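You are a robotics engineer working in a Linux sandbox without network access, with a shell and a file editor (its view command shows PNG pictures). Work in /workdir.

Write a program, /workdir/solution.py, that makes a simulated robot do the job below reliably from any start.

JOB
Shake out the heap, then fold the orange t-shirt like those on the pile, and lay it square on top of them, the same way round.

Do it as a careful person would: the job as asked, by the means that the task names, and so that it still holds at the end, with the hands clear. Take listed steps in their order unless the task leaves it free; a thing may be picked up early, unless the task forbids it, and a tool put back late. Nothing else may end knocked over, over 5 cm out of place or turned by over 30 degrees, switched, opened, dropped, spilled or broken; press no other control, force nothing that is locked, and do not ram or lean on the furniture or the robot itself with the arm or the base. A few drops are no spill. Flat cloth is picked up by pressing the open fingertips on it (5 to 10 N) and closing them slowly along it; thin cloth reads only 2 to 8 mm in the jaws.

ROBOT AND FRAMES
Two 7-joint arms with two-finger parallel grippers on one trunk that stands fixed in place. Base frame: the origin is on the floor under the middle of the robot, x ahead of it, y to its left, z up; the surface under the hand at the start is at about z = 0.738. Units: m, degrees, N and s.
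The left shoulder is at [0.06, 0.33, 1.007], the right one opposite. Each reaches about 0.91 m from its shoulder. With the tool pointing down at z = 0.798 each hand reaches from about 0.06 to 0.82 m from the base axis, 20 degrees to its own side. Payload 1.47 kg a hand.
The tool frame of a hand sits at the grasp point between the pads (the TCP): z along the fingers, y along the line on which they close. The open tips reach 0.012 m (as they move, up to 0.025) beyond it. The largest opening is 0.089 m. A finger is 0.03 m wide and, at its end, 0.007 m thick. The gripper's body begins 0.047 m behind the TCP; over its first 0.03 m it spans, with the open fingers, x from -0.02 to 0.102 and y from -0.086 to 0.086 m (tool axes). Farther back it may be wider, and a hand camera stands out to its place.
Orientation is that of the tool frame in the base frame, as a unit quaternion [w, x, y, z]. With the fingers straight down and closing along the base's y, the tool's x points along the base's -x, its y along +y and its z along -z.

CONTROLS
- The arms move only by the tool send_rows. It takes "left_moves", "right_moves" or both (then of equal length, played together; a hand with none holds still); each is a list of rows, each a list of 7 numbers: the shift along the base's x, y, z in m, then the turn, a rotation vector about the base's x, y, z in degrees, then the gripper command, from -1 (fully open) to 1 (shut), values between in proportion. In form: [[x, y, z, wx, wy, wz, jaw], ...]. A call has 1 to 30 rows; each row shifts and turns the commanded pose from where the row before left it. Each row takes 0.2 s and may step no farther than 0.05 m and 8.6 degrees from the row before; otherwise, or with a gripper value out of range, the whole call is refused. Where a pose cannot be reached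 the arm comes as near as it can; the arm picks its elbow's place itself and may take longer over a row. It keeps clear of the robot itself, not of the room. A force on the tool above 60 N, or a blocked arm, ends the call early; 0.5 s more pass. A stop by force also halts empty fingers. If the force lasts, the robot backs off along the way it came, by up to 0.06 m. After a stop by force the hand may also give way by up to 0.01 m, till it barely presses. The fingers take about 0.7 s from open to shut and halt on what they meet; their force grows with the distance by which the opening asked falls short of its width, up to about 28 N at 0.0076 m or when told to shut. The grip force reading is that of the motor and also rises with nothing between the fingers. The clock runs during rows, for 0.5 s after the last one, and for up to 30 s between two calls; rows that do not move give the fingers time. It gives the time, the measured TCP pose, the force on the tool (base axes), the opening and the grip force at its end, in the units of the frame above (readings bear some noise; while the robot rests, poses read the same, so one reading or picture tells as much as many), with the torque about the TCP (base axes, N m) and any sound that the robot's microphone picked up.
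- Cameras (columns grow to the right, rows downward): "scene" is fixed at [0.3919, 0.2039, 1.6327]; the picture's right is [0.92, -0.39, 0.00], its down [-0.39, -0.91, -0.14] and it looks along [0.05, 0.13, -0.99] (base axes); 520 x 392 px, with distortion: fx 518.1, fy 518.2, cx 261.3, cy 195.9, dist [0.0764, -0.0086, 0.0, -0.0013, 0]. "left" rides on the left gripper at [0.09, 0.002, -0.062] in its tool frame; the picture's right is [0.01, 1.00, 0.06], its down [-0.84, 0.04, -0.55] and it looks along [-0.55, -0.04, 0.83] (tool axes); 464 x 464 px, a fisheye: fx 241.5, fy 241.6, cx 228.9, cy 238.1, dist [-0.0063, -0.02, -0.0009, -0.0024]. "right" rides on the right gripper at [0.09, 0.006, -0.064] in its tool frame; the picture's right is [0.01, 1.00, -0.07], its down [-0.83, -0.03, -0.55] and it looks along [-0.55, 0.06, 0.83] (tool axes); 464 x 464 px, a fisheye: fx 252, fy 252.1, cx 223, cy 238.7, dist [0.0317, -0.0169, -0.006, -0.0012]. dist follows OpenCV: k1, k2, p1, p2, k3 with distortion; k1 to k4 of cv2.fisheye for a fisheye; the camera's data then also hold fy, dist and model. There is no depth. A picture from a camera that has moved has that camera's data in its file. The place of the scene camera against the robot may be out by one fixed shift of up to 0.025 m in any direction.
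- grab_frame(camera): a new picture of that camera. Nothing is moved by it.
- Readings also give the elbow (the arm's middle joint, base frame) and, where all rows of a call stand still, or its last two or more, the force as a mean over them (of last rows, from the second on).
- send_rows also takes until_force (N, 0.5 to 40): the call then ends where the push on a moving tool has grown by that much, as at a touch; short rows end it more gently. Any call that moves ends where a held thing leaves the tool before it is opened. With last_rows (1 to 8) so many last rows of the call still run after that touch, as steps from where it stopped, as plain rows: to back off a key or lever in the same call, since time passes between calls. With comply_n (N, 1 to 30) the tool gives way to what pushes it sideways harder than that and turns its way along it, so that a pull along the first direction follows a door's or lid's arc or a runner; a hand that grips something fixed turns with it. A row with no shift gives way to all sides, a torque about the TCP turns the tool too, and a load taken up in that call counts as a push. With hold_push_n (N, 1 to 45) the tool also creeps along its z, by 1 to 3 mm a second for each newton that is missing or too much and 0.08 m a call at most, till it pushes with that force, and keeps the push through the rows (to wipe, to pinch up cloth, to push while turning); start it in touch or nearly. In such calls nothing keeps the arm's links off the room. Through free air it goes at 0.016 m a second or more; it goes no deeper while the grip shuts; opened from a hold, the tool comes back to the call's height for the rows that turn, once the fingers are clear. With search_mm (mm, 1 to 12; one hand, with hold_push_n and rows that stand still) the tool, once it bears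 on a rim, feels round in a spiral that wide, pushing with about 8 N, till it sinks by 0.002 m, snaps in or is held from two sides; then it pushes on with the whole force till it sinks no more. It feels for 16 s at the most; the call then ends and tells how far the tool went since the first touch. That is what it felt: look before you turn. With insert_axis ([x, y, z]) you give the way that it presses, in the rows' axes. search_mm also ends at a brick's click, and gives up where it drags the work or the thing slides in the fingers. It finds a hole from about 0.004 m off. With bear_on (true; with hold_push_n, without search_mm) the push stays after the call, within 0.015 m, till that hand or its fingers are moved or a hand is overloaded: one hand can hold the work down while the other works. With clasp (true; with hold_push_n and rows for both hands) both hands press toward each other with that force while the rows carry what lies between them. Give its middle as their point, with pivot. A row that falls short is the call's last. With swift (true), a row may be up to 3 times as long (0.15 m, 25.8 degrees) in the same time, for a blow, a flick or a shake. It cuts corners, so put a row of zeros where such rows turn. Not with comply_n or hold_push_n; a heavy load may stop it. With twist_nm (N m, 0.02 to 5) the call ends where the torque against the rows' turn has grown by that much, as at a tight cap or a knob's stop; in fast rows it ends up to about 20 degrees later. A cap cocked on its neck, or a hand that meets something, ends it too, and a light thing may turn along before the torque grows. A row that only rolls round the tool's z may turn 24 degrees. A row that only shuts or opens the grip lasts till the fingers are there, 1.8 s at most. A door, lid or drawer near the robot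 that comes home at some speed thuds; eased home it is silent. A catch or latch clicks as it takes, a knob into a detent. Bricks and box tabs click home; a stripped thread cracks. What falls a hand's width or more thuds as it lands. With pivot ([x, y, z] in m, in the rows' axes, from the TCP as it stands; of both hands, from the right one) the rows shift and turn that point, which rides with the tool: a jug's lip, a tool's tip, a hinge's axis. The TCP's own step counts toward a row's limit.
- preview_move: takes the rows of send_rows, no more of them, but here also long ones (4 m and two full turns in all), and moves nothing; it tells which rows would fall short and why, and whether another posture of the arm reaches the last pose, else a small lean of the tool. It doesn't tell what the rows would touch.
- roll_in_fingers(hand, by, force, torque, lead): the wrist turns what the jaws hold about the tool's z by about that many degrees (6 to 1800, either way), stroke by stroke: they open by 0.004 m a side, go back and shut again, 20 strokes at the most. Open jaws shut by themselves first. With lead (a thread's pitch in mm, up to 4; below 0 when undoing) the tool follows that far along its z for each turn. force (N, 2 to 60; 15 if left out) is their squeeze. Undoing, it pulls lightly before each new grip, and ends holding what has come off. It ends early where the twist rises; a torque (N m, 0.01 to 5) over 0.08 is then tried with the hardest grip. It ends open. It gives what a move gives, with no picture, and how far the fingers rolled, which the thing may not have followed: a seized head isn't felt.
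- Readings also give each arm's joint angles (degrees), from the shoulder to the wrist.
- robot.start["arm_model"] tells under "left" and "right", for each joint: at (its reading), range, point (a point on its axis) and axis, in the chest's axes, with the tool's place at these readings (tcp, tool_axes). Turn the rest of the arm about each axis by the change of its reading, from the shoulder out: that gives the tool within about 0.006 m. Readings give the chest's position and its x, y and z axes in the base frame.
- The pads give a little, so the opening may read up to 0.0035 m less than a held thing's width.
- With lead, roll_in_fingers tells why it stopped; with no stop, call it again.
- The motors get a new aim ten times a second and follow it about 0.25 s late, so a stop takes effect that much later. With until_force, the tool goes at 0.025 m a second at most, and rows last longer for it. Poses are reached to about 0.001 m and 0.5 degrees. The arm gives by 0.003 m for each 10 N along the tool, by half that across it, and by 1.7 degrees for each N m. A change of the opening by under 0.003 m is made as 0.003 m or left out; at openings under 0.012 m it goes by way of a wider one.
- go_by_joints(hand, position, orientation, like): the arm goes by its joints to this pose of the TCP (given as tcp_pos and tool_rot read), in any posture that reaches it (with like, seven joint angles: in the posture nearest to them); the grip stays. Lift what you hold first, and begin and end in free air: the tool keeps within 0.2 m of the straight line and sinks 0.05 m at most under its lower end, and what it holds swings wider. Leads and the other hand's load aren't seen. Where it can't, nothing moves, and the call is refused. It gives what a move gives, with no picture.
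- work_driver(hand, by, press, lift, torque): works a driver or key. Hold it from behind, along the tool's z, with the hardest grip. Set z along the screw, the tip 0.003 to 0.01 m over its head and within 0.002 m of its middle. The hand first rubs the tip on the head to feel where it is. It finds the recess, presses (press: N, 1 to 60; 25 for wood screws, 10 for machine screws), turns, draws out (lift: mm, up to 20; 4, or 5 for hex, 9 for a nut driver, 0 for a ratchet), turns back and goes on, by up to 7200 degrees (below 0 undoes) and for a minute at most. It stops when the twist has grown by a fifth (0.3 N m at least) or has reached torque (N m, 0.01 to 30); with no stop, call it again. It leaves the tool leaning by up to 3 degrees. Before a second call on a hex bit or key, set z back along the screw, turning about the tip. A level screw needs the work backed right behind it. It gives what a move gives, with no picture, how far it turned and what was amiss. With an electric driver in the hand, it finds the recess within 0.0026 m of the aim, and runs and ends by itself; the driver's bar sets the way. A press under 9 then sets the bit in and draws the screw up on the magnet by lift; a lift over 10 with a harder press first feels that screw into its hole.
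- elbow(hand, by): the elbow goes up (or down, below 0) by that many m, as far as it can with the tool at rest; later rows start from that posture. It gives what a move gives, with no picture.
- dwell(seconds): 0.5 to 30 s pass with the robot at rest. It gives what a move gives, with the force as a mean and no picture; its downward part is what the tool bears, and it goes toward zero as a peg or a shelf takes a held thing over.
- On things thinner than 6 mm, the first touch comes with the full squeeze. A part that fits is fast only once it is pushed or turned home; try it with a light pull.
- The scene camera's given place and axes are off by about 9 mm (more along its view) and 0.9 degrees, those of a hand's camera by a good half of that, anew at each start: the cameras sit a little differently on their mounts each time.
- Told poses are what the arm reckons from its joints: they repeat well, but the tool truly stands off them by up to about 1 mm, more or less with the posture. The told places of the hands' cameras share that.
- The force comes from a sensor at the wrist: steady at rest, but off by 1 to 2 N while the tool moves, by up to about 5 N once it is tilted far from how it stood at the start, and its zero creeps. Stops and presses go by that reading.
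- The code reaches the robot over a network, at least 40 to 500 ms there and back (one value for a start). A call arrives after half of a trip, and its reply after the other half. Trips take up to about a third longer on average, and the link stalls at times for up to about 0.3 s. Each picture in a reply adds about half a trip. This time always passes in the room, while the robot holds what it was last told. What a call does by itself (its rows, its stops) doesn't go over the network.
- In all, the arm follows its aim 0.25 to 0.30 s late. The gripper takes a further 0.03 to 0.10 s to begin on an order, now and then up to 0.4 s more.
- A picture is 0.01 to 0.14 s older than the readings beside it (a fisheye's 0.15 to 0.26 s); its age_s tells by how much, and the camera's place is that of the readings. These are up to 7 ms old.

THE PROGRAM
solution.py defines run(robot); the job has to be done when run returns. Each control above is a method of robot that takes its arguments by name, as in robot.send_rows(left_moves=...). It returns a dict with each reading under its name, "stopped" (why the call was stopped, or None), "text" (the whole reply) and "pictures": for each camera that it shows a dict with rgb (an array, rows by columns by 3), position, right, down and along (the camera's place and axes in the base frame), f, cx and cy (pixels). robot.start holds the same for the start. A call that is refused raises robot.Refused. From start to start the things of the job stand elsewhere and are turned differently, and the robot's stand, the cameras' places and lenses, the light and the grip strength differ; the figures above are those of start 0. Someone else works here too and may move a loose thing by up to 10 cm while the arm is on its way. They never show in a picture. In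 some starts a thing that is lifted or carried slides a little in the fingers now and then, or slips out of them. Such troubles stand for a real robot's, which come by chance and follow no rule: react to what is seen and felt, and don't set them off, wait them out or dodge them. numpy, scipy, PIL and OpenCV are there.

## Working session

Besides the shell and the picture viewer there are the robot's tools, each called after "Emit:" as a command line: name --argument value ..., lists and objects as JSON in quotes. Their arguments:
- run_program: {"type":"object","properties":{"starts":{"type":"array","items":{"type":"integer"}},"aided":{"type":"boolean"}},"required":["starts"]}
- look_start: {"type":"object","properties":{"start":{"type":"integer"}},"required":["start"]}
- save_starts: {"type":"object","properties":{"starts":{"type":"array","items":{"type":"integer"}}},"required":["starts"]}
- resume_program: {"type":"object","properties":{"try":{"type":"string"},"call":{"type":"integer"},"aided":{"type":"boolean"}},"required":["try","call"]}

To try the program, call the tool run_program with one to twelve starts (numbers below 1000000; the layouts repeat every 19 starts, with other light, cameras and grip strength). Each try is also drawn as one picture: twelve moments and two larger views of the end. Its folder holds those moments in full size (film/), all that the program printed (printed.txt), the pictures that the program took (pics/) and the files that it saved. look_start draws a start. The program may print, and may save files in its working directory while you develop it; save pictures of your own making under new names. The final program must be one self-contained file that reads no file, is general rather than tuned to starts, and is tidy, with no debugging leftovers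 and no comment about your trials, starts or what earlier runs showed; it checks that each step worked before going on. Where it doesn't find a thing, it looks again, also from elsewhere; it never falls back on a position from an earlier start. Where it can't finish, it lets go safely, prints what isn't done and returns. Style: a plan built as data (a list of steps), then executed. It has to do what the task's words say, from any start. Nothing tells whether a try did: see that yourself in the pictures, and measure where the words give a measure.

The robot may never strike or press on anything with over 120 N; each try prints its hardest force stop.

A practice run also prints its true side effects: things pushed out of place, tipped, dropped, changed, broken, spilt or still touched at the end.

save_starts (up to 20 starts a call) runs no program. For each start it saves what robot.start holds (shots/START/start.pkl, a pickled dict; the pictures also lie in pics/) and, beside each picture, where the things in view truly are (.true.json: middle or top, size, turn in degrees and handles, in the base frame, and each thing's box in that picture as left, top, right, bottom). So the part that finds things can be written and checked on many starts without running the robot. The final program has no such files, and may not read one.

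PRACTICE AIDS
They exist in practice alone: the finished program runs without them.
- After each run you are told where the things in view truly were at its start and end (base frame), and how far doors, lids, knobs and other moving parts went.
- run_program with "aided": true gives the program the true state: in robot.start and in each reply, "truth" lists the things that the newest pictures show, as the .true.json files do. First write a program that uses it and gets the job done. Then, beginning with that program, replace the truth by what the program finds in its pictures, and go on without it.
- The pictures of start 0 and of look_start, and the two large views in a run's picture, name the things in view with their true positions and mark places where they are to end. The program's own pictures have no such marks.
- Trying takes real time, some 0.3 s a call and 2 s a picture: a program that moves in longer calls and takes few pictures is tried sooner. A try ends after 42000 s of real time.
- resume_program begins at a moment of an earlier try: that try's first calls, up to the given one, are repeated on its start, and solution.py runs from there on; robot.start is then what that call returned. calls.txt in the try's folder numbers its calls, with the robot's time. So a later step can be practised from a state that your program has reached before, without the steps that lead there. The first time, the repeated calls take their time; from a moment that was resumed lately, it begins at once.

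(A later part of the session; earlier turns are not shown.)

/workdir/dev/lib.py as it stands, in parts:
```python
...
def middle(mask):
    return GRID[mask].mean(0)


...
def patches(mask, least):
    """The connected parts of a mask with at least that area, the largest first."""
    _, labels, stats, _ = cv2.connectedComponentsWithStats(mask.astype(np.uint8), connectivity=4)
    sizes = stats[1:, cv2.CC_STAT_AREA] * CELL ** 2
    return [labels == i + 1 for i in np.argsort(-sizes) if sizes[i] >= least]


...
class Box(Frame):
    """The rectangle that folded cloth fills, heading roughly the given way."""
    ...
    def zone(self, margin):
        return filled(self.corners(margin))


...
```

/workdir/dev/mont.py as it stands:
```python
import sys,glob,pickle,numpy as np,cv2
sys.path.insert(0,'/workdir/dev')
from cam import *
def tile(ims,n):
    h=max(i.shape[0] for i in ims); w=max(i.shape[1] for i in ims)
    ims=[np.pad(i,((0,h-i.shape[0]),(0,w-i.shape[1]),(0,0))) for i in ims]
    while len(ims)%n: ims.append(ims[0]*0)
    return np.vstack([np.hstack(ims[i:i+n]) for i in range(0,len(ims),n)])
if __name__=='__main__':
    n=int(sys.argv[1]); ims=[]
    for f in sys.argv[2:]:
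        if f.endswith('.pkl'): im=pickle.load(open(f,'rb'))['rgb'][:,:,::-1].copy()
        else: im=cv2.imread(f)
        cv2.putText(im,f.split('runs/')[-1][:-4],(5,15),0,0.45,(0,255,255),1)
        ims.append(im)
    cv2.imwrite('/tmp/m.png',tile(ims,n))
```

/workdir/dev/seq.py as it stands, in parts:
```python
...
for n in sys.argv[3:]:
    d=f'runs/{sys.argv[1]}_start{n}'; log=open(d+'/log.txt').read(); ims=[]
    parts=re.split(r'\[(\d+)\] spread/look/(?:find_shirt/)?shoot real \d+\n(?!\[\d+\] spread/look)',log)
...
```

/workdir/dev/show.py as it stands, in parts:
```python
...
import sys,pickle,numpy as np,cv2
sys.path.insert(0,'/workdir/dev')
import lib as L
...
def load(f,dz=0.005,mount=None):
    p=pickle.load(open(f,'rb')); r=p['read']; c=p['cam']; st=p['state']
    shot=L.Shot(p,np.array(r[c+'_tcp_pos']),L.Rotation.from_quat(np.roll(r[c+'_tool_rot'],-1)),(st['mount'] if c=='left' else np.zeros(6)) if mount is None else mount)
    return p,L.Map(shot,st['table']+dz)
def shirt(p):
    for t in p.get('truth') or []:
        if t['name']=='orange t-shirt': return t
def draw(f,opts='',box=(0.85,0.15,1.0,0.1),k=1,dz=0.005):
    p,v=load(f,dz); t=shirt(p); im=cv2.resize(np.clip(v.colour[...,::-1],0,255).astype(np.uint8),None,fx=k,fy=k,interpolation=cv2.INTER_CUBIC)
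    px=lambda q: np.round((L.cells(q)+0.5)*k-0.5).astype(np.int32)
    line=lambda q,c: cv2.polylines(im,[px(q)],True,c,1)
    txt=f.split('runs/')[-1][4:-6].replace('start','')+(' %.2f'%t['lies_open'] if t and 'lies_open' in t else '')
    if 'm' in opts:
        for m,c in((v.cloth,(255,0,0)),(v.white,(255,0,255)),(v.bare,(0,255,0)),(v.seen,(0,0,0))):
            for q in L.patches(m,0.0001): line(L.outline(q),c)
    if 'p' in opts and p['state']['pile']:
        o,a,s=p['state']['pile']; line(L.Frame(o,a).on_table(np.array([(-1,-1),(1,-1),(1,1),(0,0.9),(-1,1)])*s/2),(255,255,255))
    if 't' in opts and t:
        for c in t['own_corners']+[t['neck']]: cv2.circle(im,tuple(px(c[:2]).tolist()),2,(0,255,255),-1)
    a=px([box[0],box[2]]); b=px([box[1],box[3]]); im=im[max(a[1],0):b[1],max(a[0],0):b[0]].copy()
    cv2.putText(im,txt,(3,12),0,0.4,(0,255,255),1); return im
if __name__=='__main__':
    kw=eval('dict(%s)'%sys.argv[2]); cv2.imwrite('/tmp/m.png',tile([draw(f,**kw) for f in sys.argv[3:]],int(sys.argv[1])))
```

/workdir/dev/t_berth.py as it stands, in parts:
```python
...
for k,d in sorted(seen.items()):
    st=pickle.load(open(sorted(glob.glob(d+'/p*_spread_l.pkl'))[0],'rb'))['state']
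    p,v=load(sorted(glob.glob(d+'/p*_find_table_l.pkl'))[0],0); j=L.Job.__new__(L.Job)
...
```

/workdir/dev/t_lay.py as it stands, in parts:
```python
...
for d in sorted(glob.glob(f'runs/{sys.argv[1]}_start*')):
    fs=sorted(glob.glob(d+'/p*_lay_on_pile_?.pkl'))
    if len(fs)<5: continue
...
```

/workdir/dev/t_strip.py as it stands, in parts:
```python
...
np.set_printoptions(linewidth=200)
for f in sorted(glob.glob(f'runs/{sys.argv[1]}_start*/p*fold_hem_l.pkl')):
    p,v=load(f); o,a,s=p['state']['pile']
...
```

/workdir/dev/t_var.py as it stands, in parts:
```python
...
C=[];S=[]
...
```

```bash
cd /workdir && cat > dev/ends.py <<'E'
"""ends.py RUN k starts: flat, strip, packet, carried, laid and the end, one row a lay"""
import sys,glob,re,numpy as np,cv2
sys.path.insert(0,'/workdir/dev')
from show import *
k=float(sys.argv[2]); rows=[]; S=int(250*k)
for n in sys.argv[3:]:
    d=f'runs/{sys.argv[1]}_start{n}'; g=lambda pat: sorted(glob.glob(f'{d}/p*_{pat}.pkl'))
    def top(f,r):
        p,v=load(f); B=L.Box.__new__(L.Box); B.origin,B.ahead,B.size=p['state']['pile']; c=L.middle(L.patches(v.cloth&~B.zone(0.03),0.012)[0]); return draw(f,'t',(c[0]+r,c[0]-r,c[1]+r,c[1]-r),S*0.001/r)
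    def raw(f,c=(232,150),r=110): return pickle.load(open(f,'rb'))['rgb'][c[1]-r:c[1]+r,c[0]-r:c[0]+r,::-1]
    def pile(f):
        o=pickle.load(open(f,'rb'))['state']['pile'][0]; return draw(f,'tp',(o[0]+0.16,o[0]-0.16,o[1]+0.16,o[1]-0.16),S*0.001/0.16,0.056)
    for end in g('check_stack_l')[1::2]:
      last=lambda pat,i=-1:[f for f in g(pat) if f<end][i]
      for fn in (lambda:top(last('spread_l'),0.27),lambda:top(last('fold_sleeve_l'),0.24),lambda:top(last('fold_hem_l'),0.16),lambda:top(last('lay_on_pile_l',-2),0.16),lambda:raw(last('lay_on_pile_l'),(232,260),180),lambda:raw(last('lay_on_pile_r',-2),(232,232),200),lambda:raw(last('lay_on_pile_r'),(232,232),230),lambda:pile(last('check_stack_l')),lambda:raw(end)):
        try: rows.append(cv2.resize(fn(),(S,S),interpolation=cv2.INTER_CUBIC))
        except Exception as e: rows.append(np.zeros((S,S,3),np.uint8))
cv2.imwrite('/tmp/m.png',tile(rows,9))
E
python dev/ends.py 013 0.86 60 61 62 63 64 65 66 77 91
```

```text
(no output)
```

View /tmp/m.png

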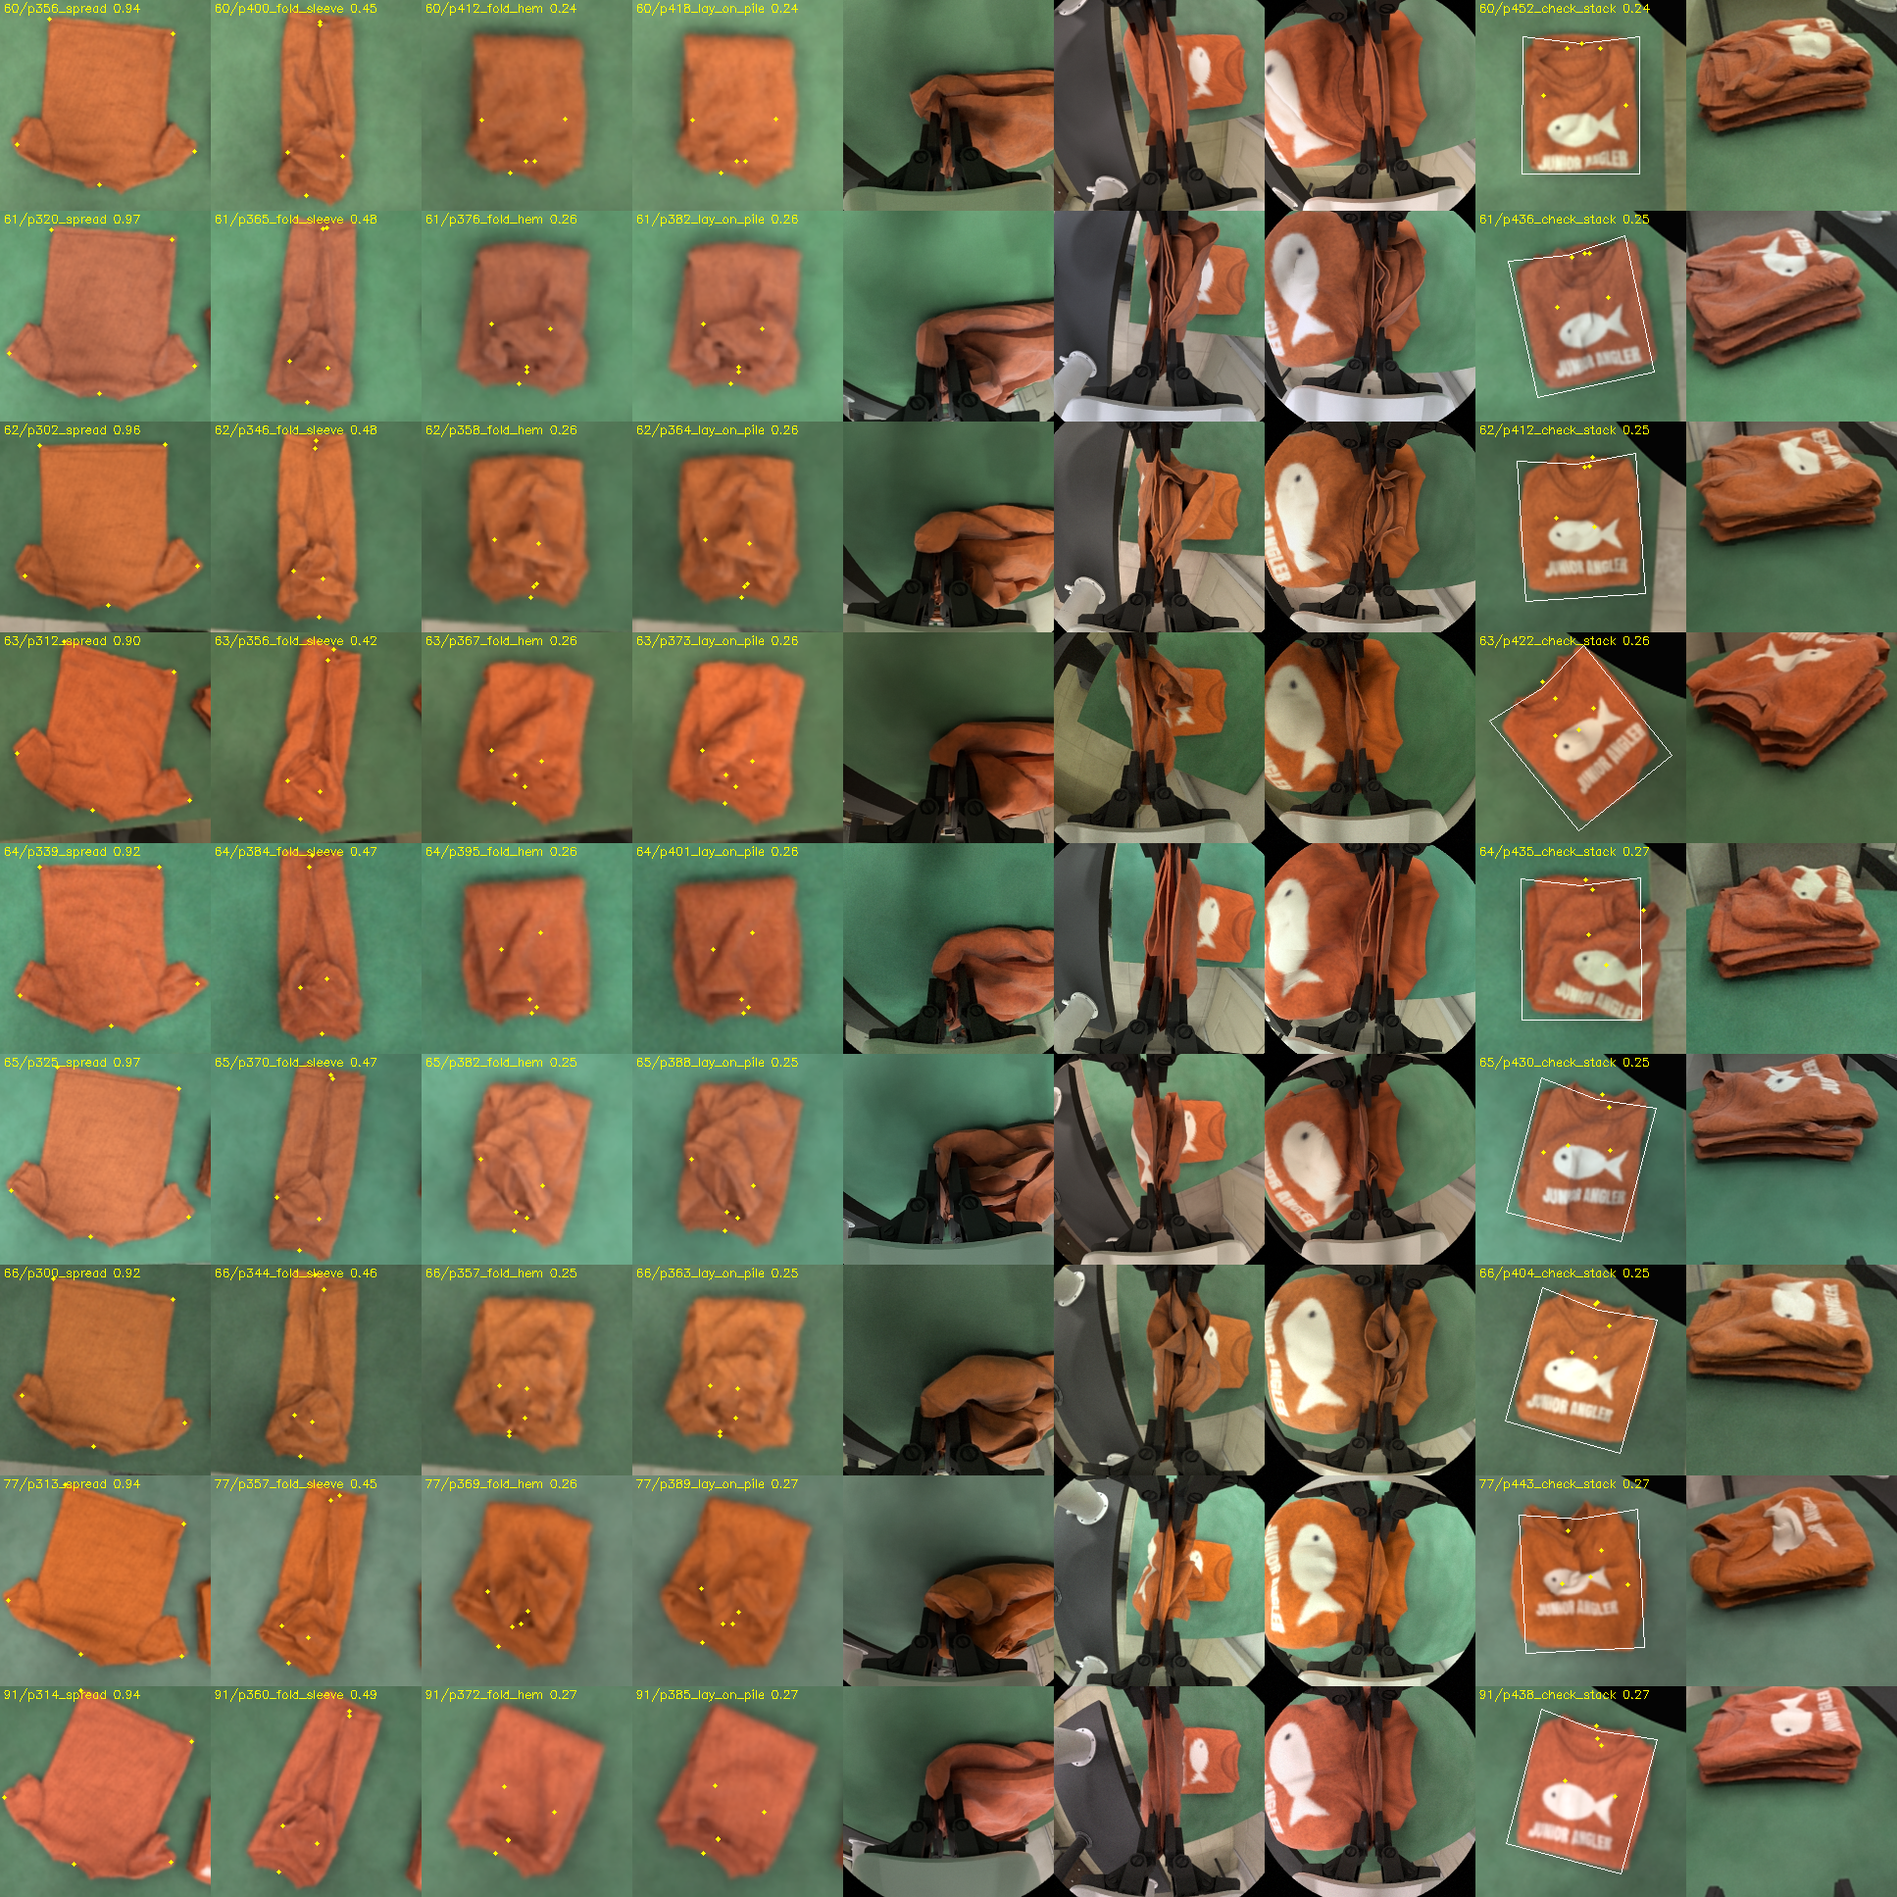

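```bash
cd /workdir && for n in 64 77; do awk '/TRUTH packet/{p=1} p{print} /CHECK final/{if(p)exit}' runs/013_start$n/log.txt | sed 's/ q\[[^]]*\]//g; s/real [0-9]* //' | cut -c1-250; done; python dev/t_lay.py 013 | grep -v pinched | cut -c1-230
```

```text
   TRUTH packet open 0.26 own [[0.285, 0.379, 0.751], [0.297, 0.389, 0.746], [0.373, 0.432, 0.759], [0.397, 0.373, 0.753]] neck [0.275, 0.386, 0.746] top 0.799 size None
[402] lay_on_pile/pinch t=755.6  l:[0.2835, 0.4425, 0.916] F[0.1, 0.3, -0.9] w0.0708
[403] lay_on_pile/pinch t=757.4  r:[0.2869, 0.2924, 0.9152] F[0.9, -0.2, 0.9] w0.0708
[404] lay_on_pile/pinch t=759.4  l:[0.2834, 0.4422, 0.7944] F[0.0, 0.2, -0.7] w0.0708 r:[0.2879, 0.3421, 0.7956] F[-0.1, -0.8, 0.2] w0.0708
[405] lay_on_pile/pinch t=761.4 stopped in row 4 (left hand): the force on the tool changed by as much as was asked; the c l:[0.2842, 0.4424, 0.7668] F[0.4, 0.4, 1.0] w0.0712
[406] lay_on_pile/pinch t=763.5 stopped in row 4 (right hand): the force on the tool changed by as much as was asked; the  r:[0.288, 0.3421, 0.7702] F[-0.1, -0.5, 2.1] w0.0712
[407] lay_on_pile/pinch t=765.3  l:[0.3195, 0.4451, 0.7739] F[-2.1, -0.8, 8.5] w0.0068 r:[0.3219, 0.3449, 0.7772] F[-1.4, 0.5, 7.4] w0.0064
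[408] lay_on_pile real 2
[409] lay_on_pile/take_along/carry t=767.2  l:[0.4555, 0.4531, 0.98] F[0.8, -7.4, -1.9] w0.0064 r:[0.4607, 0.3338, 0.975] F[-0.8, 6.9, 0.7] w0.006
[410] lay_on_pile/take_along/carry t=770.0  l:[0.3419, 0.0542, 0.9924] F[0.3, -12.1, -2.3] w0.0064 r:[0.3463, -0.0655, 0.9911] F[-0.5, 12.0, 1.1] w0.006
[411] lay_on_pile real 2
   TRUTH carried open 0.08 own [[0.333, -0.01, 0.993], [0.344, -0.013, 0.975], [0.355, 0.022, 0.897], [0.339, -0.033, 0.877]] neck [0.343, -0.015, 0.965] top 1.002 size None
[412] lay_on_pile/take_along/carry t=772.3  l:[0.5107, 0.0542, 0.8194] F[-0.3, -8.7, -0.6] w0.0064 r:[0.5125, -0.0626, 0.8193] F[-0.7, 8.4, 1.7] w0.0064
[413] lay_on_pile real 5
   TRUTH laid open 0.2 own [[0.499, -0.008, 0.82], [0.512, -0.011, 0.804], [0.454, 0.017, 0.8], [0.424, -0.02, 0.805]] neck [0.51, -0.013, 0.794] top 0.835 size None
[414] lay_on_pile/carry t=775.0  l:[0.5546, 0.0627, 0.9122] F[-0.3, -0.1, -0.9] w0.0284 r:[0.5572, -0.0706, 0.9093] F[0.0, -0.4, 0.4] w0.0284
[415] lay_on_pile/park t=776.7  l:[0.4208, 0.5489, 1.2793] F[0.7, 0.1, -1.3] w0.0284 r:[0.3588, -0.3995, 1.0489] F[0.6, -0.6, -0.2] w0.0284
[416] pat_down/feel t=781.4  l:[0.4718, -0.0046, 0.8278] F[0.2, 0.2, -0.8] w0.0652
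[417] pat_down/feel t=784.4 stopped in row 12 (left hand): the force on the tool changed by as much as was asked; the  l:[0.4734, -0.0054, 0.7912] F[0.0, 0.8, 4.3] w0.0652
[418] pat_down/feel t=786.8  l:[0.4724, -0.0034, 0.9871] F[0.1, 0.3, -0.8] w0.0648
[419] pat_down/feel t=788.4  l:[0.4053, -0.0053, 0.8279] F[0.4, 0.5, -0.5] w0.0648
[420] pat_down/feel t=791.2 stopped in row 12 (left hand): the force on the tool changed by as much as was asked; the  l:[0.408, -0.0049, 0.79] F[-0.4, 0.8, 5.3] w0.0644
[421] pat_down/feel t=793.0  l:[0.4066, -0.0038, 0.9875] F[0.1, -0.1, -0.8] w0.0636
[422] smooth_collar/stroke t=794.2  l:[0.527, -0.0561, 0.9444] F[0.0, -0.2, -0.2] w0.0136
[423] smooth_collar/stroke t=795.4  l:[0.5274, -0.0564, 0.8329] F[0.4, 0.2, -0.3] w0.0136
[424] smooth_collar/stroke t=797.5 stopped in row 7 (left hand): the force on the tool changed by as much as was asked; the c l:[0.5264, -0.0551, 0.8021] F[0.2, 0.0, -0.1] w0.0136
[425] smooth_collar/stroke t=798.9  l:[0.5379, -0.0614, 0.7989] F[-0.5, 0.5, 0.5] w0.0136
[426] smooth_collar/stroke t=800.1  l:[0.5387, -0.0609, 0.8891] F[0.2, 0.0, -0.6] w0.0136
[427] smooth_collar/stroke t=801.5  l:[0.526, 0.0488, 0.943] F[0.1, 0.3, -0.9] w0.0136
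[428] smooth_collar/stroke t=803.5  l:[0.5259, 0.0482, 0.8323] F[0.3, 0.2, -0.6] w0.0136
[429] smooth_collar/stroke t=805.5  l:[0.5259, 0.0482, 0.7978] F[0.2, 0.3, 0.8] w0.0136
[430] smooth_collar/stroke t=806.9  l:[0.5372, 0.054, 0.7959] F[-0.5, -0.2, 0.4] w0.0136
[431] smooth_collar/stroke t=808.6  l:[0.5369, 0.0545, 0.8842] F[0.4, -0.1, -0.6] w0.0136
[432] square_up/view_stack/shoot_pile/shoot t=810.1  l:[0.3975, 0.0525, 1.1186] F[-0.1, 0.3, -1.1] w0.0136
[433] square_up/view_stack/shoot_pile/shoot real 1
   TRUTH final open 0.27 own [[0.572, -0.011, 0.797], [0.557, -0.021, 0.789], [0.488, -0.016, 0.784], [0.443, -0.042, 0.785]] neck [0.525, -0.099, 0.784] top 0.813 size None
CHECK final [0.0452 0.0068] [-0.0047  0.0018] 66.96 [ 0.0326 -0.048 ]
   TRUTH packet open 0.27 own [[0.392, 0.434, 0.767], [0.392, 0.449, 0.759], [0.446, 0.481, 0.771], [0.41, 0.425, 0.76]] neck [0.363, 0.48, 0.751] top 0.803 size None
[390] lay_on_pile/pinch t=816.9  l:[0.3837, 0.507, 0.9243] F[-0.6, 0.0, 0.3] w0.0708 EXTRA['stops so far: 1']
[391] lay_on_pile/pinch t=818.9  r:[0.3511, 0.362, 0.9274] F[0.7, 0.5, 0.9] w0.0708 EXTRA['stops so far: 1']
[392] lay_on_pile/pinch t=821.2  l:[0.3834, 0.5072, 0.802] F[-0.6, 0.0, 0.0] w0.0708 r:[0.3508, 0.4125, 0.804] F[0.2, -0.2, -0.5] w0.0708 EXTRA['stops so far: 1']
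[393] lay_on_pile/pinch t=823.5 stopped in row 4 (left hand): the force on the tool changed by as much as was asked; the c l:[0.3834, 0.5066, 0.774] F[-0.7, -0.4, 1.7] w0.0713 EXTRA['stops so far: 1']
[394] lay_on_pile/pinch t=825.9 stopped in row 4 (right hand): the force on the tool changed by as much as was asked; the  r:[0.3519, 0.4121, 0.7766] F[0.2, 0.1, 0.9] w0.0708 EXTRA['stops so far: 1']
[395] lay_on_pile/pinch t=827.9  l:[0.417, 0.496, 0.7787] F[-1.3, 0.0, 2.0] w0.0039 r:[0.3843, 0.405, 0.7822] F[-1.5, 0.9, 6.7] w0.0055 EXTRA['stops so far: 1']
[396] lay_on_pile/pinch t=828.9  l:[0.4167, 0.4962, 0.7788] F[-0.9, -0.5, 1.6] w0.0039 r:[0.3842, 0.4049, 0.7822] F[-1.4, 1.0, 6.6] w0.0055 EXTRA['stops so far: 1']
[397] lay_on_pile real 7
[398] lay_on_pile/take_along/carry t=831.8  l:[0.5659, 0.4515, 1.0161] F[-2.6, -5.1, -1.1] w0.0037 r:[0.5246, 0.3319, 1.0052] F[1.6, 5.7, -0.1] w0.0048 EXTRA['stops so far: 1']
[399] lay_on_pile/take_along/carry t=834.6  l:[0.3005, 0.1997, 1.0208] F[-0.5, -7.0, -1.0] w0.0037 r:[0.3061, 0.0775, 1.0186] F[0.2, 7.1, 0.1] w0.0048 EXTRA['stops so far: 1']
[400] lay_on_pile real 8
   TRUTH carried open 0.15 own [[0.439, 0.077, 0.791], [0.329, 0.091, 0.979], [0.349, 0.157, 0.934], [0.299, 0.113, 0.892]] neck [0.303, 0.152, 0.997] top 1.023 size None
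[401] lay_on_pile/take_along/carry t=837.6  l:[0.4873, 0.2052, 0.8296] F[-0.7, -3.9, 0.0] w0.0037 r:[0.4933, 0.0874, 0.8301] F[-0.3, 4.0, 0.4] w0.0048 EXTRA['stops so far: 1']
[402] lay_on_pile real 8
   TRUTH laid open 0.22 own [[0.446, 0.077, 0.786], [0.501, 0.118, 0.787], [0.441, 0.168, 0.784], [0.412, 0.117, 0.818]] neck [0.489, 0.158, 0.807] top 0.848 size None
[403] lay_on_pile/carry t=840.8  l:[0.5292, 0.2102, 0.9214] F[-0.8, 0.1, -0.3] w0.0276 r:[0.5384, 0.085, 0.9196] F[0.2, 0.2, -0.6] w0.0281 EXTRA['stops so far: 1']
[404] lay_on_pile/park t=843.4  l:[0.4193, 0.55, 1.2793] F[-0.6, 0.1, 0.1] w0.0276 r:[0.3609, -0.4, 1.0502] F[-0.1, 0.0, -0.2] w0.0281 EXTRA['stops so far: 1']
[405] pat_down/feel t=847.0  l:[0.4402, 0.1432, 0.8356] F[-0.5, -0.1, 0.9] w0.0649 EXTRA['stops so far: 1']
[406] pat_down/feel t=850.1 stopped in row 12 (left hand): the force on the tool changed by as much as was asked; the  l:[0.4421, 0.1429, 0.7986] F[-1.1, -0.6, 5.9] w0.0655 EXTRA['stops so far: 1']
[407] pat_down/feel t=852.1  l:[0.4402, 0.1451, 0.9962] F[-0.8, -0.1, 0.3] w0.0649 EXTRA['stops so far: 1']
[408] pat_down/feel t=854.7  l:[0.3766, 0.1411, 0.836] F[-0.8, -0.2, 0.3] w0.0649 EXTRA['stops so far: 1']
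[409] pat_down/feel t=857.7 stopped in row 11 (left hand): the force on the tool changed by as much as was asked; the  l:[0.3778, 0.1404, 0.8001] F[-1.7, 0.6, 6.6] w0.0651 EXTRA['stops so far: 1']
[410] pat_down/feel t=859.5  l:[0.3763, 0.1411, 0.997] F[-0.2, -0.3, 0.7] w0.0649 EXTRA['stops so far: 1']
[411] smooth_collar/stroke t=861.3  l:[0.4983, 0.0949, 0.9516] F[-0.9, -0.3, 0.2] w0.0136 EXTRA['stops so far: 1']
[412] smooth_collar/stroke t=862.9  l:[0.4976, 0.0949, 0.8408] F[-0.7, 0.0, 0.1] w0.0136 EXTRA['stops so far: 1']
[413] smooth_collar/stroke t=865.2 stopped in row 7 (left hand): the force on the tool changed by as much as was asked; the c l:[0.4984, 0.0956, 0.8119] F[-0.7, -0.4, 1.5] w0.0136 EXTRA['stops so far: 1']
[414] smooth_collar/stroke t=866.8  l:[0.5107, 0.0902, 0.8112] F[-1.4, 0.1, 0.8] w0.0136 EXTRA['stops so far: 1']
[415] smooth_collar/stroke t=868.0  l:[0.5102, 0.0905, 0.901] F[-1.1, 0.1, 0.1] w0.0136 EXTRA['stops so far: 1']
[416] smooth_collar/stroke t=870.2  l:[0.4938, 0.1976, 0.9524] F[-0.8, -0.2, 0.2] w0.0136 EXTRA['stops so far: 1']
[417] smooth_collar/stroke t=872.4  l:[0.4936, 0.1989, 0.8403] F[-0.9, -0.1, 0.3] w0.0136 EXTRA['stops so far: 1']
[418] smooth_collar/stroke t=874.6  l:[0.4934, 0.1984, 0.8065] F[-0.9, 0.1, 1.8] w0.0136 EXTRA['stops so far: 1']
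[419] smooth_collar/stroke t=876.3  l:[0.5041, 0.2057, 0.8049] F[-1.6, -0.6, 1.6] w0.0136 EXTRA['stops so far: 1']
[420] smooth_collar/stroke t=877.5  l:[0.5035, 0.2061, 0.8944] F[-1.2, 0.1, 0.4] w0.0136 EXTRA['stops so far: 1']
[421] square_up/view_stack/shoot_pile/shoot t=879.1  l:[0.3554, 0.1839, 1.1266] F[-1.0, -0.1, 0.4] w0.0136 EXTRA['stops so far: 1']
[422] square_up/view_stack/shoot_pile/shoot real 1
   TRUTH final open 0.28 own [[0.442, 0.076, 0.779], [0.5, 0.117, 0.782], [0.443, 0.17, 0.777], [0.463, 0.132, 0.801]] neck [0.542, 0.175, 0.807] top 0.825 size None
CHECK final [0.0069 0.0369] [ 0.0162 -0.0049] 53.4 [-0.0118  0.0076]
```

```bash
cd /workdir && cat > dev/lays.py <<'E'
import sys,glob,re,numpy as np,cv2
sys.path.insert(0,'/workdir/dev')
from show import *
rows=[]
for n in sys.argv[1:]:
    d='runs/'+n.replace('/','_start'); fs=sorted(glob.glob(d+'/p*_lay_on_pile_?.pkl'))[-3:]
    for f in fs:
        p=pickle.load(open(f,'rb')); t=shirt(p); r=p['read']; im=cv2.resize(p['rgb'][40:400,92:372,::-1],None,fx=1.12,fy=1.12,interpolation=cv2.INTER_CUBIC)
        tip=np.mean([np.array(r[h+'_tcp_pos'])+L.Rotation.from_quat(np.roll(r[h+'_tool_rot'],-1)).apply([0,0,L.TIP]) for h in L.HANDS],0)
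        cv2.putText(im,n+(' neck %d hem %d %d'%tuple(1000*(np.array([t['neck']]+t['own_corners'][:2])[:,2]-tip[2])) if t else '')+' w %.1f %.1f'%(r['left_grip_width']*1e3,r['right_grip_width']*1e3),(2,12),0,0.42,(0,255,255),1); rows.append(im)
cv2.imwrite('/tmp/m.png',tile(rows,6))
E
python dev/lays.py 013/60 013/61 013/64 013/77 013/62 013/65 013/66 013/91
```

```text
(no output)
```

View /tmp/m.png

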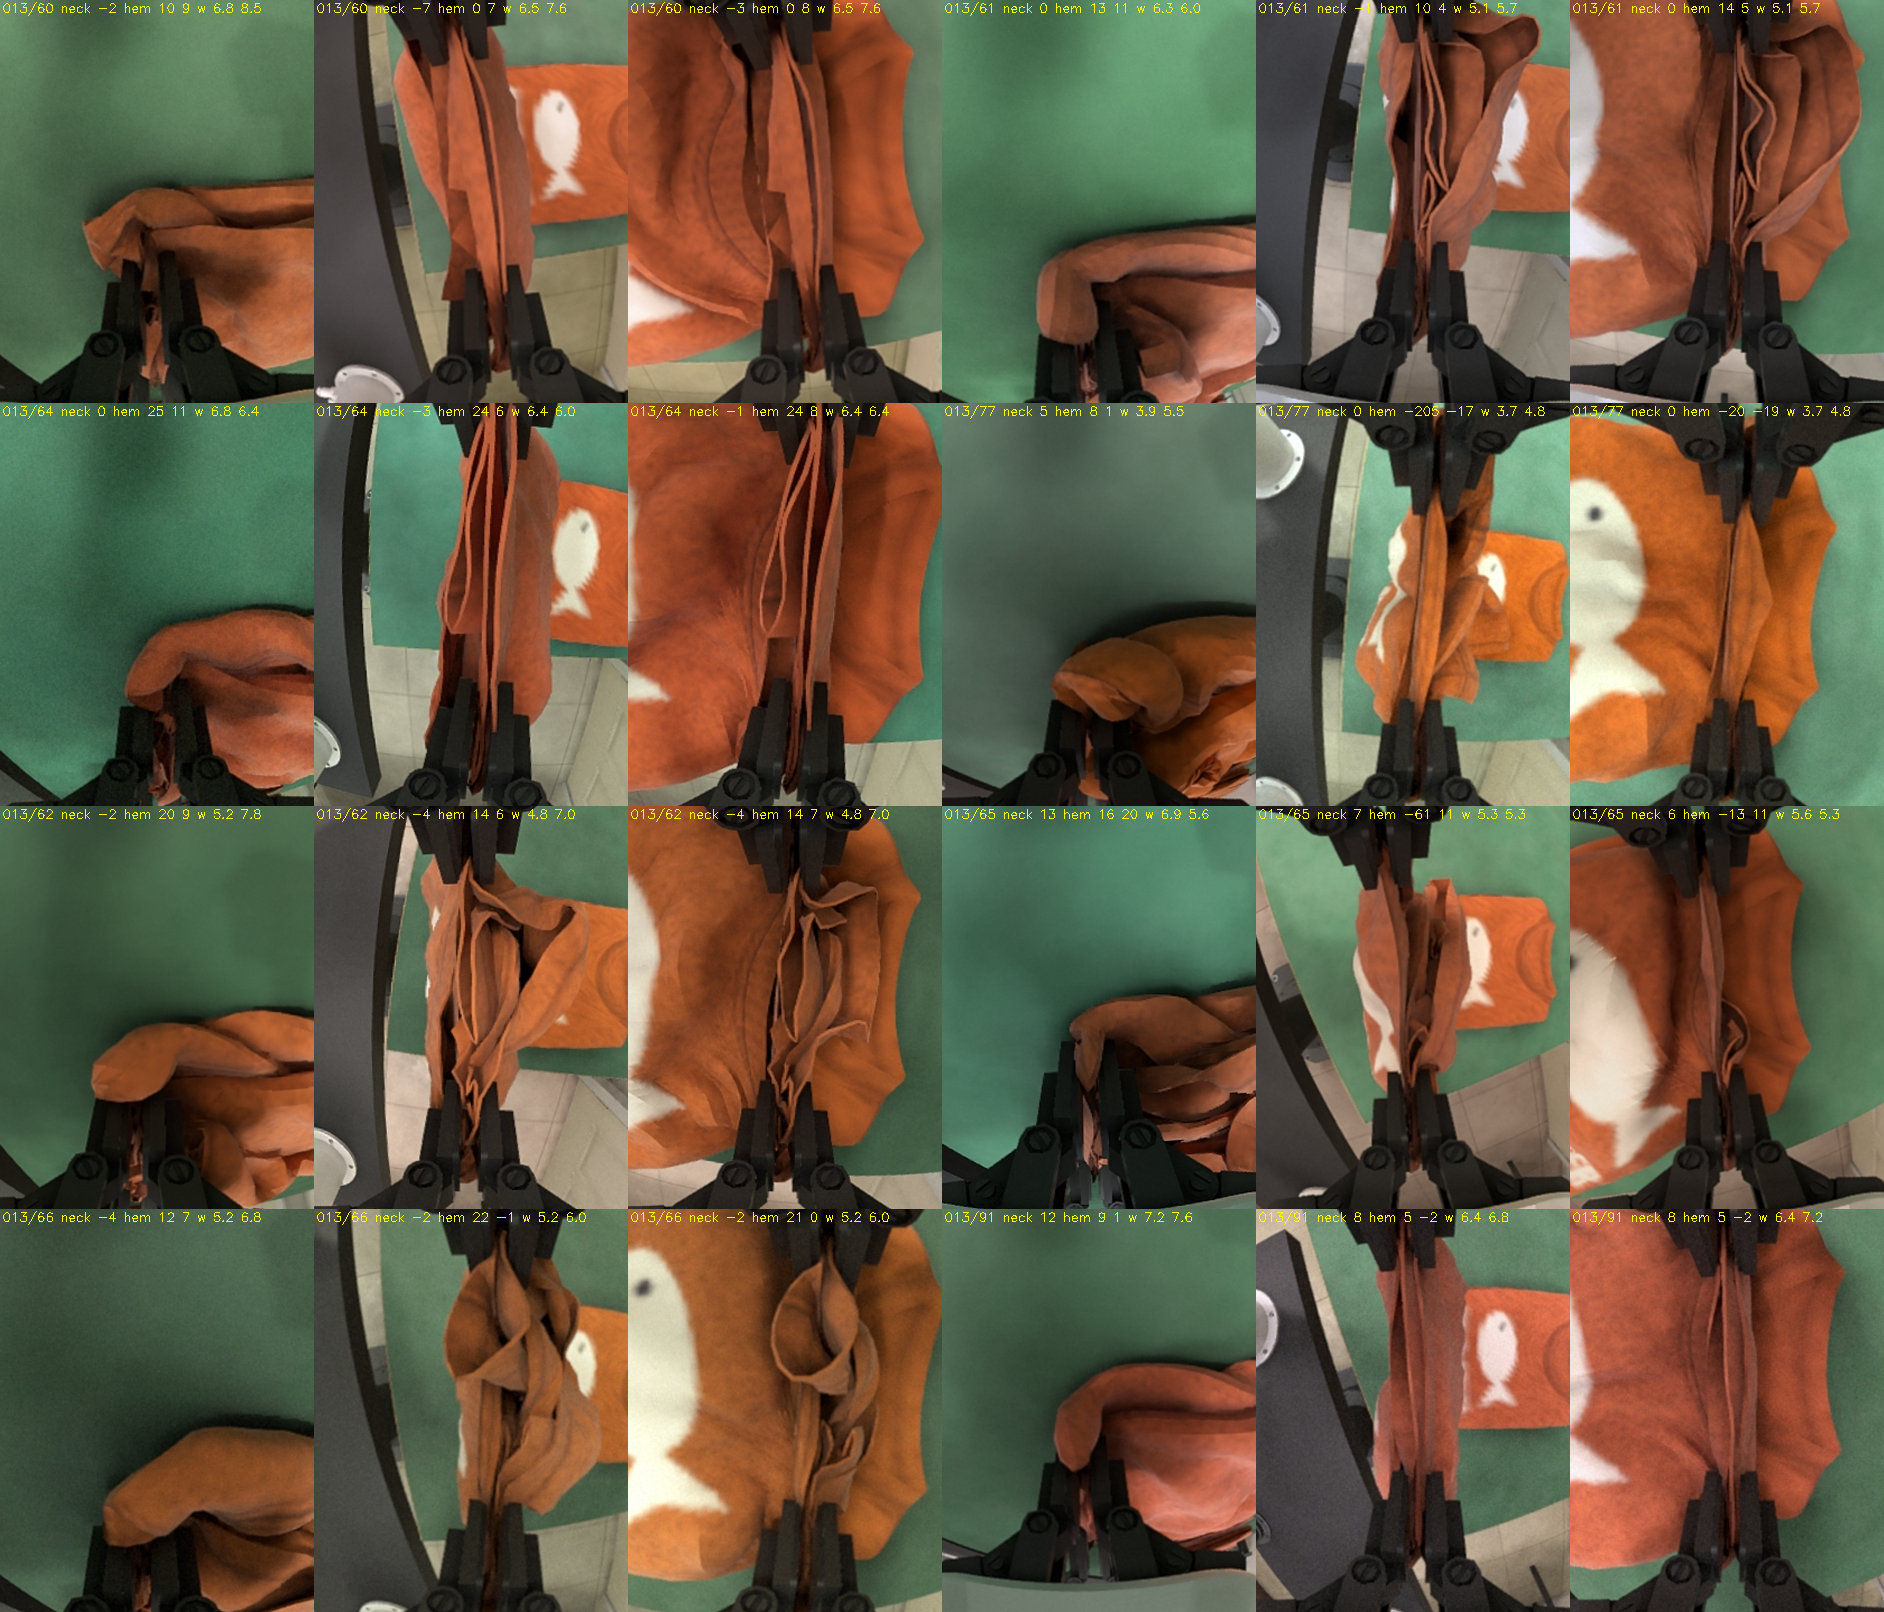

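```bash
cd /workdir && cat >> dev/t_var.py <<'E'
keys=[k for k in C[0][1] if len({r[1][k] for r in C})>1 and k not in('fix','slide')]; starts=sorted({r[0] for r in C}); C=[r for r in C if r[3][1]>0.7]
X=np.array([[r[1][k]/max(q[1][k] for q in C)>0.9 for k in keys]+[r[2][1]>0.8]+[r[0]==s for s in starts] for r in C],float)
for name,y in (('L',[r[3][0][0] for r in C]),('R',[r[3][0][1] for r in C]),('seenL',[r[3][2][0] for r in C]),('seenR',[r[3][2][1] for r in C]),('open',[r[3][1]*1000 for r in C])):
    b=np.linalg.lstsq(X,y,rcond=None)[0]; se=np.sqrt(np.diag(np.linalg.pinv(X.T@X))*np.sum((y-X@b)**2)/(len(y)-X.shape[1]))
    print(name,*['%s %.0f±%.0f'%t for t in zip(keys+['again'],b,se)])
E
python dev/t_var.py 013 | tail -5
cat > dev/t_trans.py <<'E'
import re,glob,sys,collections
T=collections.defaultdict(collections.Counter)
for f in sorted(sum([glob.glob(f'runs/{r}_start*/log.txt') for r in sys.argv[1:]],[])):
    s=open(f).read(); A=[a[0]+'k'*(k=='True')+('f' if float(ar)>0.85 else '') for ar,k,a in re.findall(r'STATE area (\S+) .*? (True|False)\n(?:(?!STATE).*\n)*?ACT (\w+)',s)]
    print(f[5:16],*A[:A.index('Ck')+2] if 'Ck' in A else A)
    for i,a in enumerate(A[:-2]):
        if a[0] in 'RL': T[a+('0' if i==0 else '')][A[i+1] if A[i+1][0]!='B' else 'B '+A[i+2]]+=1
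        if a in('Bk','Bkf','Ck'): T[a][A[i+1]]+=1
for k,v in T.items(): print(k,dict(v))
E
python dev/t_trans.py 013; python dev/t_trans.py 011 012 013 | tail -10
python - <<'E'
import re,glob
for f in sorted(glob.glob('/workdir/runs/01[23]_start*/log.txt')):
    s=open(f).read(); w=re.findall(r'fold_hem/turn_over/(?:pinch|carry).* l:\[.*?, .*?, (\S+)\] F(\[.*?\]) w(0.00\d+)',s); tb=float(re.search(r'table (\S+)\n',s[s.index('\npile '):])[1])
    if w: print(f[14:25],[x[2] for x in w],round(float(w[0][0])-tb-0.0245,4),w[0][1])
E
```

```text
L inward 5±3 early 4±4 end -1±3 back -1±3 rearly 1±4 clear 1±4 drag 1±4 again 10±4
R inward -2±3 early -2±3 end 3±3 back 3±3 rearly 1±3 clear -4±3 drag -1±3 again 13±3
seenL inward -2±2 early -1±2 end -1±2 back 2±2 rearly 0±2 clear -1±2 drag 1±2 again -8±2
seenR inward 2±2 early 2±2 end -1±2 back -0±2 rearly -1±2 clear -0±2 drag -0±2 again -13±2
open inward 1±6 early 3±7 end 11±6 back 7±6 rearly 0±6 clear 3±7 drag 6±7 again 41±7
013_start60 R B Bk Ck Rkf
013_start61 R B Bk L B Rk B Ck Skf
013_start62 R B Rk B L R B Rk B Ck Rkf
013_start63 R R B Bk L R Bk L R B Rkf B Ck Ckf
013_start64 R B Ck Skf
013_start65 R B L B Rk B Ck Skf
013_start66 R B Ck Skf
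013_start68 R R B Rk B L B Rk B Ck Skf
013_start72 R R B Bk Ck Bk
013_start74 R B Rk B Ck Skf
013_start77 R B Ck Skf
013_start91 R B Rkf B Bk Ck Skf
R0 {'B Bk': 2, 'B Rk': 2, 'R': 3, 'B Ck': 3, 'B L': 1, 'B Rkf': 1}
Bk {'Ck': 5, 'L': 3, 'Rk': 2}
Ck {'Rkf': 3, 'Skf': 36, 'Ckf': 3, 'Bkf': 2, 'Bk': 1, 'Rk': 1}
Rkf {'B Ck': 4, 'B Bk': 2}
Bkf {'Ck': 30, 'Bk': 1}
L {'B Rk': 4, 'R': 3}
Rk {'B Ck': 7, 'B L': 3, 'B Bk': 1}
R {'B Rk': 2, 'B Bk': 4, 'B L': 1, 'B Rkf': 1}
R0 {'B L': 5, 'B Ck': 8, 'R': 14, 'B Bk': 6, 'B Rk': 2, 'B Rkf': 1}
L {'B Ck': 5, 'B L': 1, 'R': 11, 'B Bk': 1, 'B Rk': 6}
R {'B L': 6, 'B Lkf': 1, 'B Ck': 7, 'B Bk': 10, 'R': 16, 'B Lk': 5, 'B Rk': 4, 'B Rkf': 1}
Lkf {'R': 5, 'B Ck': 2, 'B Bk': 2}
Bk {'Ck': 16, 'Lk': 4, 'L': 8, 'Bk': 1, 'Rk': 2}
Ck {'Lkf': 10, 'Bkf': 7, 'R': 3, 'Bk': 6, 'L': 1, 'Rkf': 3, 'Skf': 36, 'Ckf': 3, 'Rk': 1}
Lk {'B Ck': 4, 'B L': 1, 'B Bk': 2, 'R': 1}
Bkf {'Bk': 2, 'Ck': 31}
Rk {'B Ck': 10, 'B L': 3, 'B Bk': 1}
Rkf {'B Ck': 4, 'B Bk': 2}
012_start48 ['0.0075', '0.0072'] 0.0058 [2.1, -0.7, 6.8]
012_start50 ['0.0068', '0.0068', '0.0059'] 0.0055 [2.1, -0.5, 6.3]
012_start51 ['0.0065', '0.0065', '0.0059'] 0.0045 [1.8, 0.5, 6.4]
012_start52 ['0.0059', '0.0059', '0.0059'] 0.0055 [2.4, -0.3, 5.7]
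012_start54 ['0.0056', '0.0052'] 0.004 [2.1, -1.2, 6.7]
012_start55 ['0.0071', '0.0071', '0.0069'] 0.0063 [1.9, -1.1, 6.5]
012_start56 ['0.0056', '0.0048', '0.0048'] 0.0057 [1.9, -0.5, 6.4]
012_start57 ['0.0065', '0.0065', '0.0048'] 0.0056 [2.5, -0.1, 6.3]
012_start59 ['0.0051', '0.0051', '0.0044'] 0.0058 [2.5, -0.4, 5.6]
013_start60 ['0.0052', '0.0052'] 0.0055 [1.7, 0.3, 7.0]
013_start61 ['0.006', '0.0051'] 0.0054 [2.4, 0.4, 6.5]
013_start62 ['0.0063', '0.0063', '0.0059'] 0.0051 [2.3, -0.2, 6.1]
013_start63 ['0.0056', '0.0056'] 0.0059 [2.4, -1.4, 6.0]
013_start64 ['0.0064', '0.0056'] 0.0057 [0.9, -1.4, 7.0]
013_start65 ['0.005', '0.005'] 0.0045 [1.7, -0.3, 6.4]
013_start66 ['0.0064', '0.0064', '0.0052'] 0.0045 [2.8, -0.1, 6.2]
013_start68 ['0.0059', '0.0059', '0.0048'] 0.0047 [2.5, -0.3, 6.4]
013_start72 ['0.0061', '0.0061', '0.0048'] 0.0053 [1.1, -0.8, 7.0]
013_start77 ['0.0048', '0.0048'] 0.0059 [1.4, -1.2, 5.9]
013_start91 ['0.0064', '0.0064', '0.006'] 0.0056 [1.5, -0.7, 6.4]
```

```bash
cd /workdir && grep -hE 'bring_near|CHECK packet' runs/013_start{68,72,77,91}/log.txt | grep -v '^\[' ; python dev/show.py 7 "opts='t',box=(0.62,0.26,0.72,0.28),k=1.2" $(for n in 68 72 77 91; do ls runs/013_start$n/p*_bring_near_l.pkl; done)
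```

```text
CHECK packet [0.455 0.516] 158.7414 [0.1781 0.2232] 0.9487
CHECK packet [0.4549 0.5163] 158.7414 [0.1783 0.2231] 0.9502
bring_near 0.077 0
CHECK packet [0.451  0.4453] 161.7414 [0.1867 0.2217] 0.9364
bring_near 0.0076 0
CHECK packet [0.4512 0.4343] 161.7414 [0.1938 0.2208] 0.9139
CHECK packet [0.4411 0.5243] 154.7314 [0.1792 0.2283] 0.9751
CHECK packet [0.4409 0.524 ] 154.7314 [0.1792 0.2285] 0.9752
bring_near 0.0826 0
CHECK packet [0.4341 0.4434] 157.7314 [0.1896 0.227 ] 0.9359
bring_near 0.0025 0
CHECK packet [0.4353 0.4366] 157.7314 [0.1968 0.2279] 0.9071
CHECK packet [0.4546 0.4882] 164.5518 [0.1753 0.2243] 0.9399
CHECK packet [0.4547 0.4883] 164.5518 [0.1753 0.2238] 0.9404
bring_near 0.0464 1
CHECK packet [0.4573 0.4359] 161.5518 [0.178  0.2256] 0.9608
bring_near 0.0017 1
CHECK packet [0.4585 0.4285] 161.5518 [0.1787 0.2275] 0.9569
bring_near -0.0045 1
CHECK packet [0.4587 0.4291] 161.5518 [0.1799 0.2275] 0.9522
CHECK packet [0.4574 0.5196] 157.8444 [0.1798 0.2195] 0.992
CHECK packet [0.4573 0.5196] 157.8444 [0.18   0.2199] 0.9911
bring_near 0.0817 1
CHECK packet [0.4587 0.4264] 156.8444 [0.1823 0.2221] 0.9913
bring_near -0.0025 1
CHECK packet [0.4589 0.4266] 156.8444 [0.1825 0.2224] 0.9902
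```

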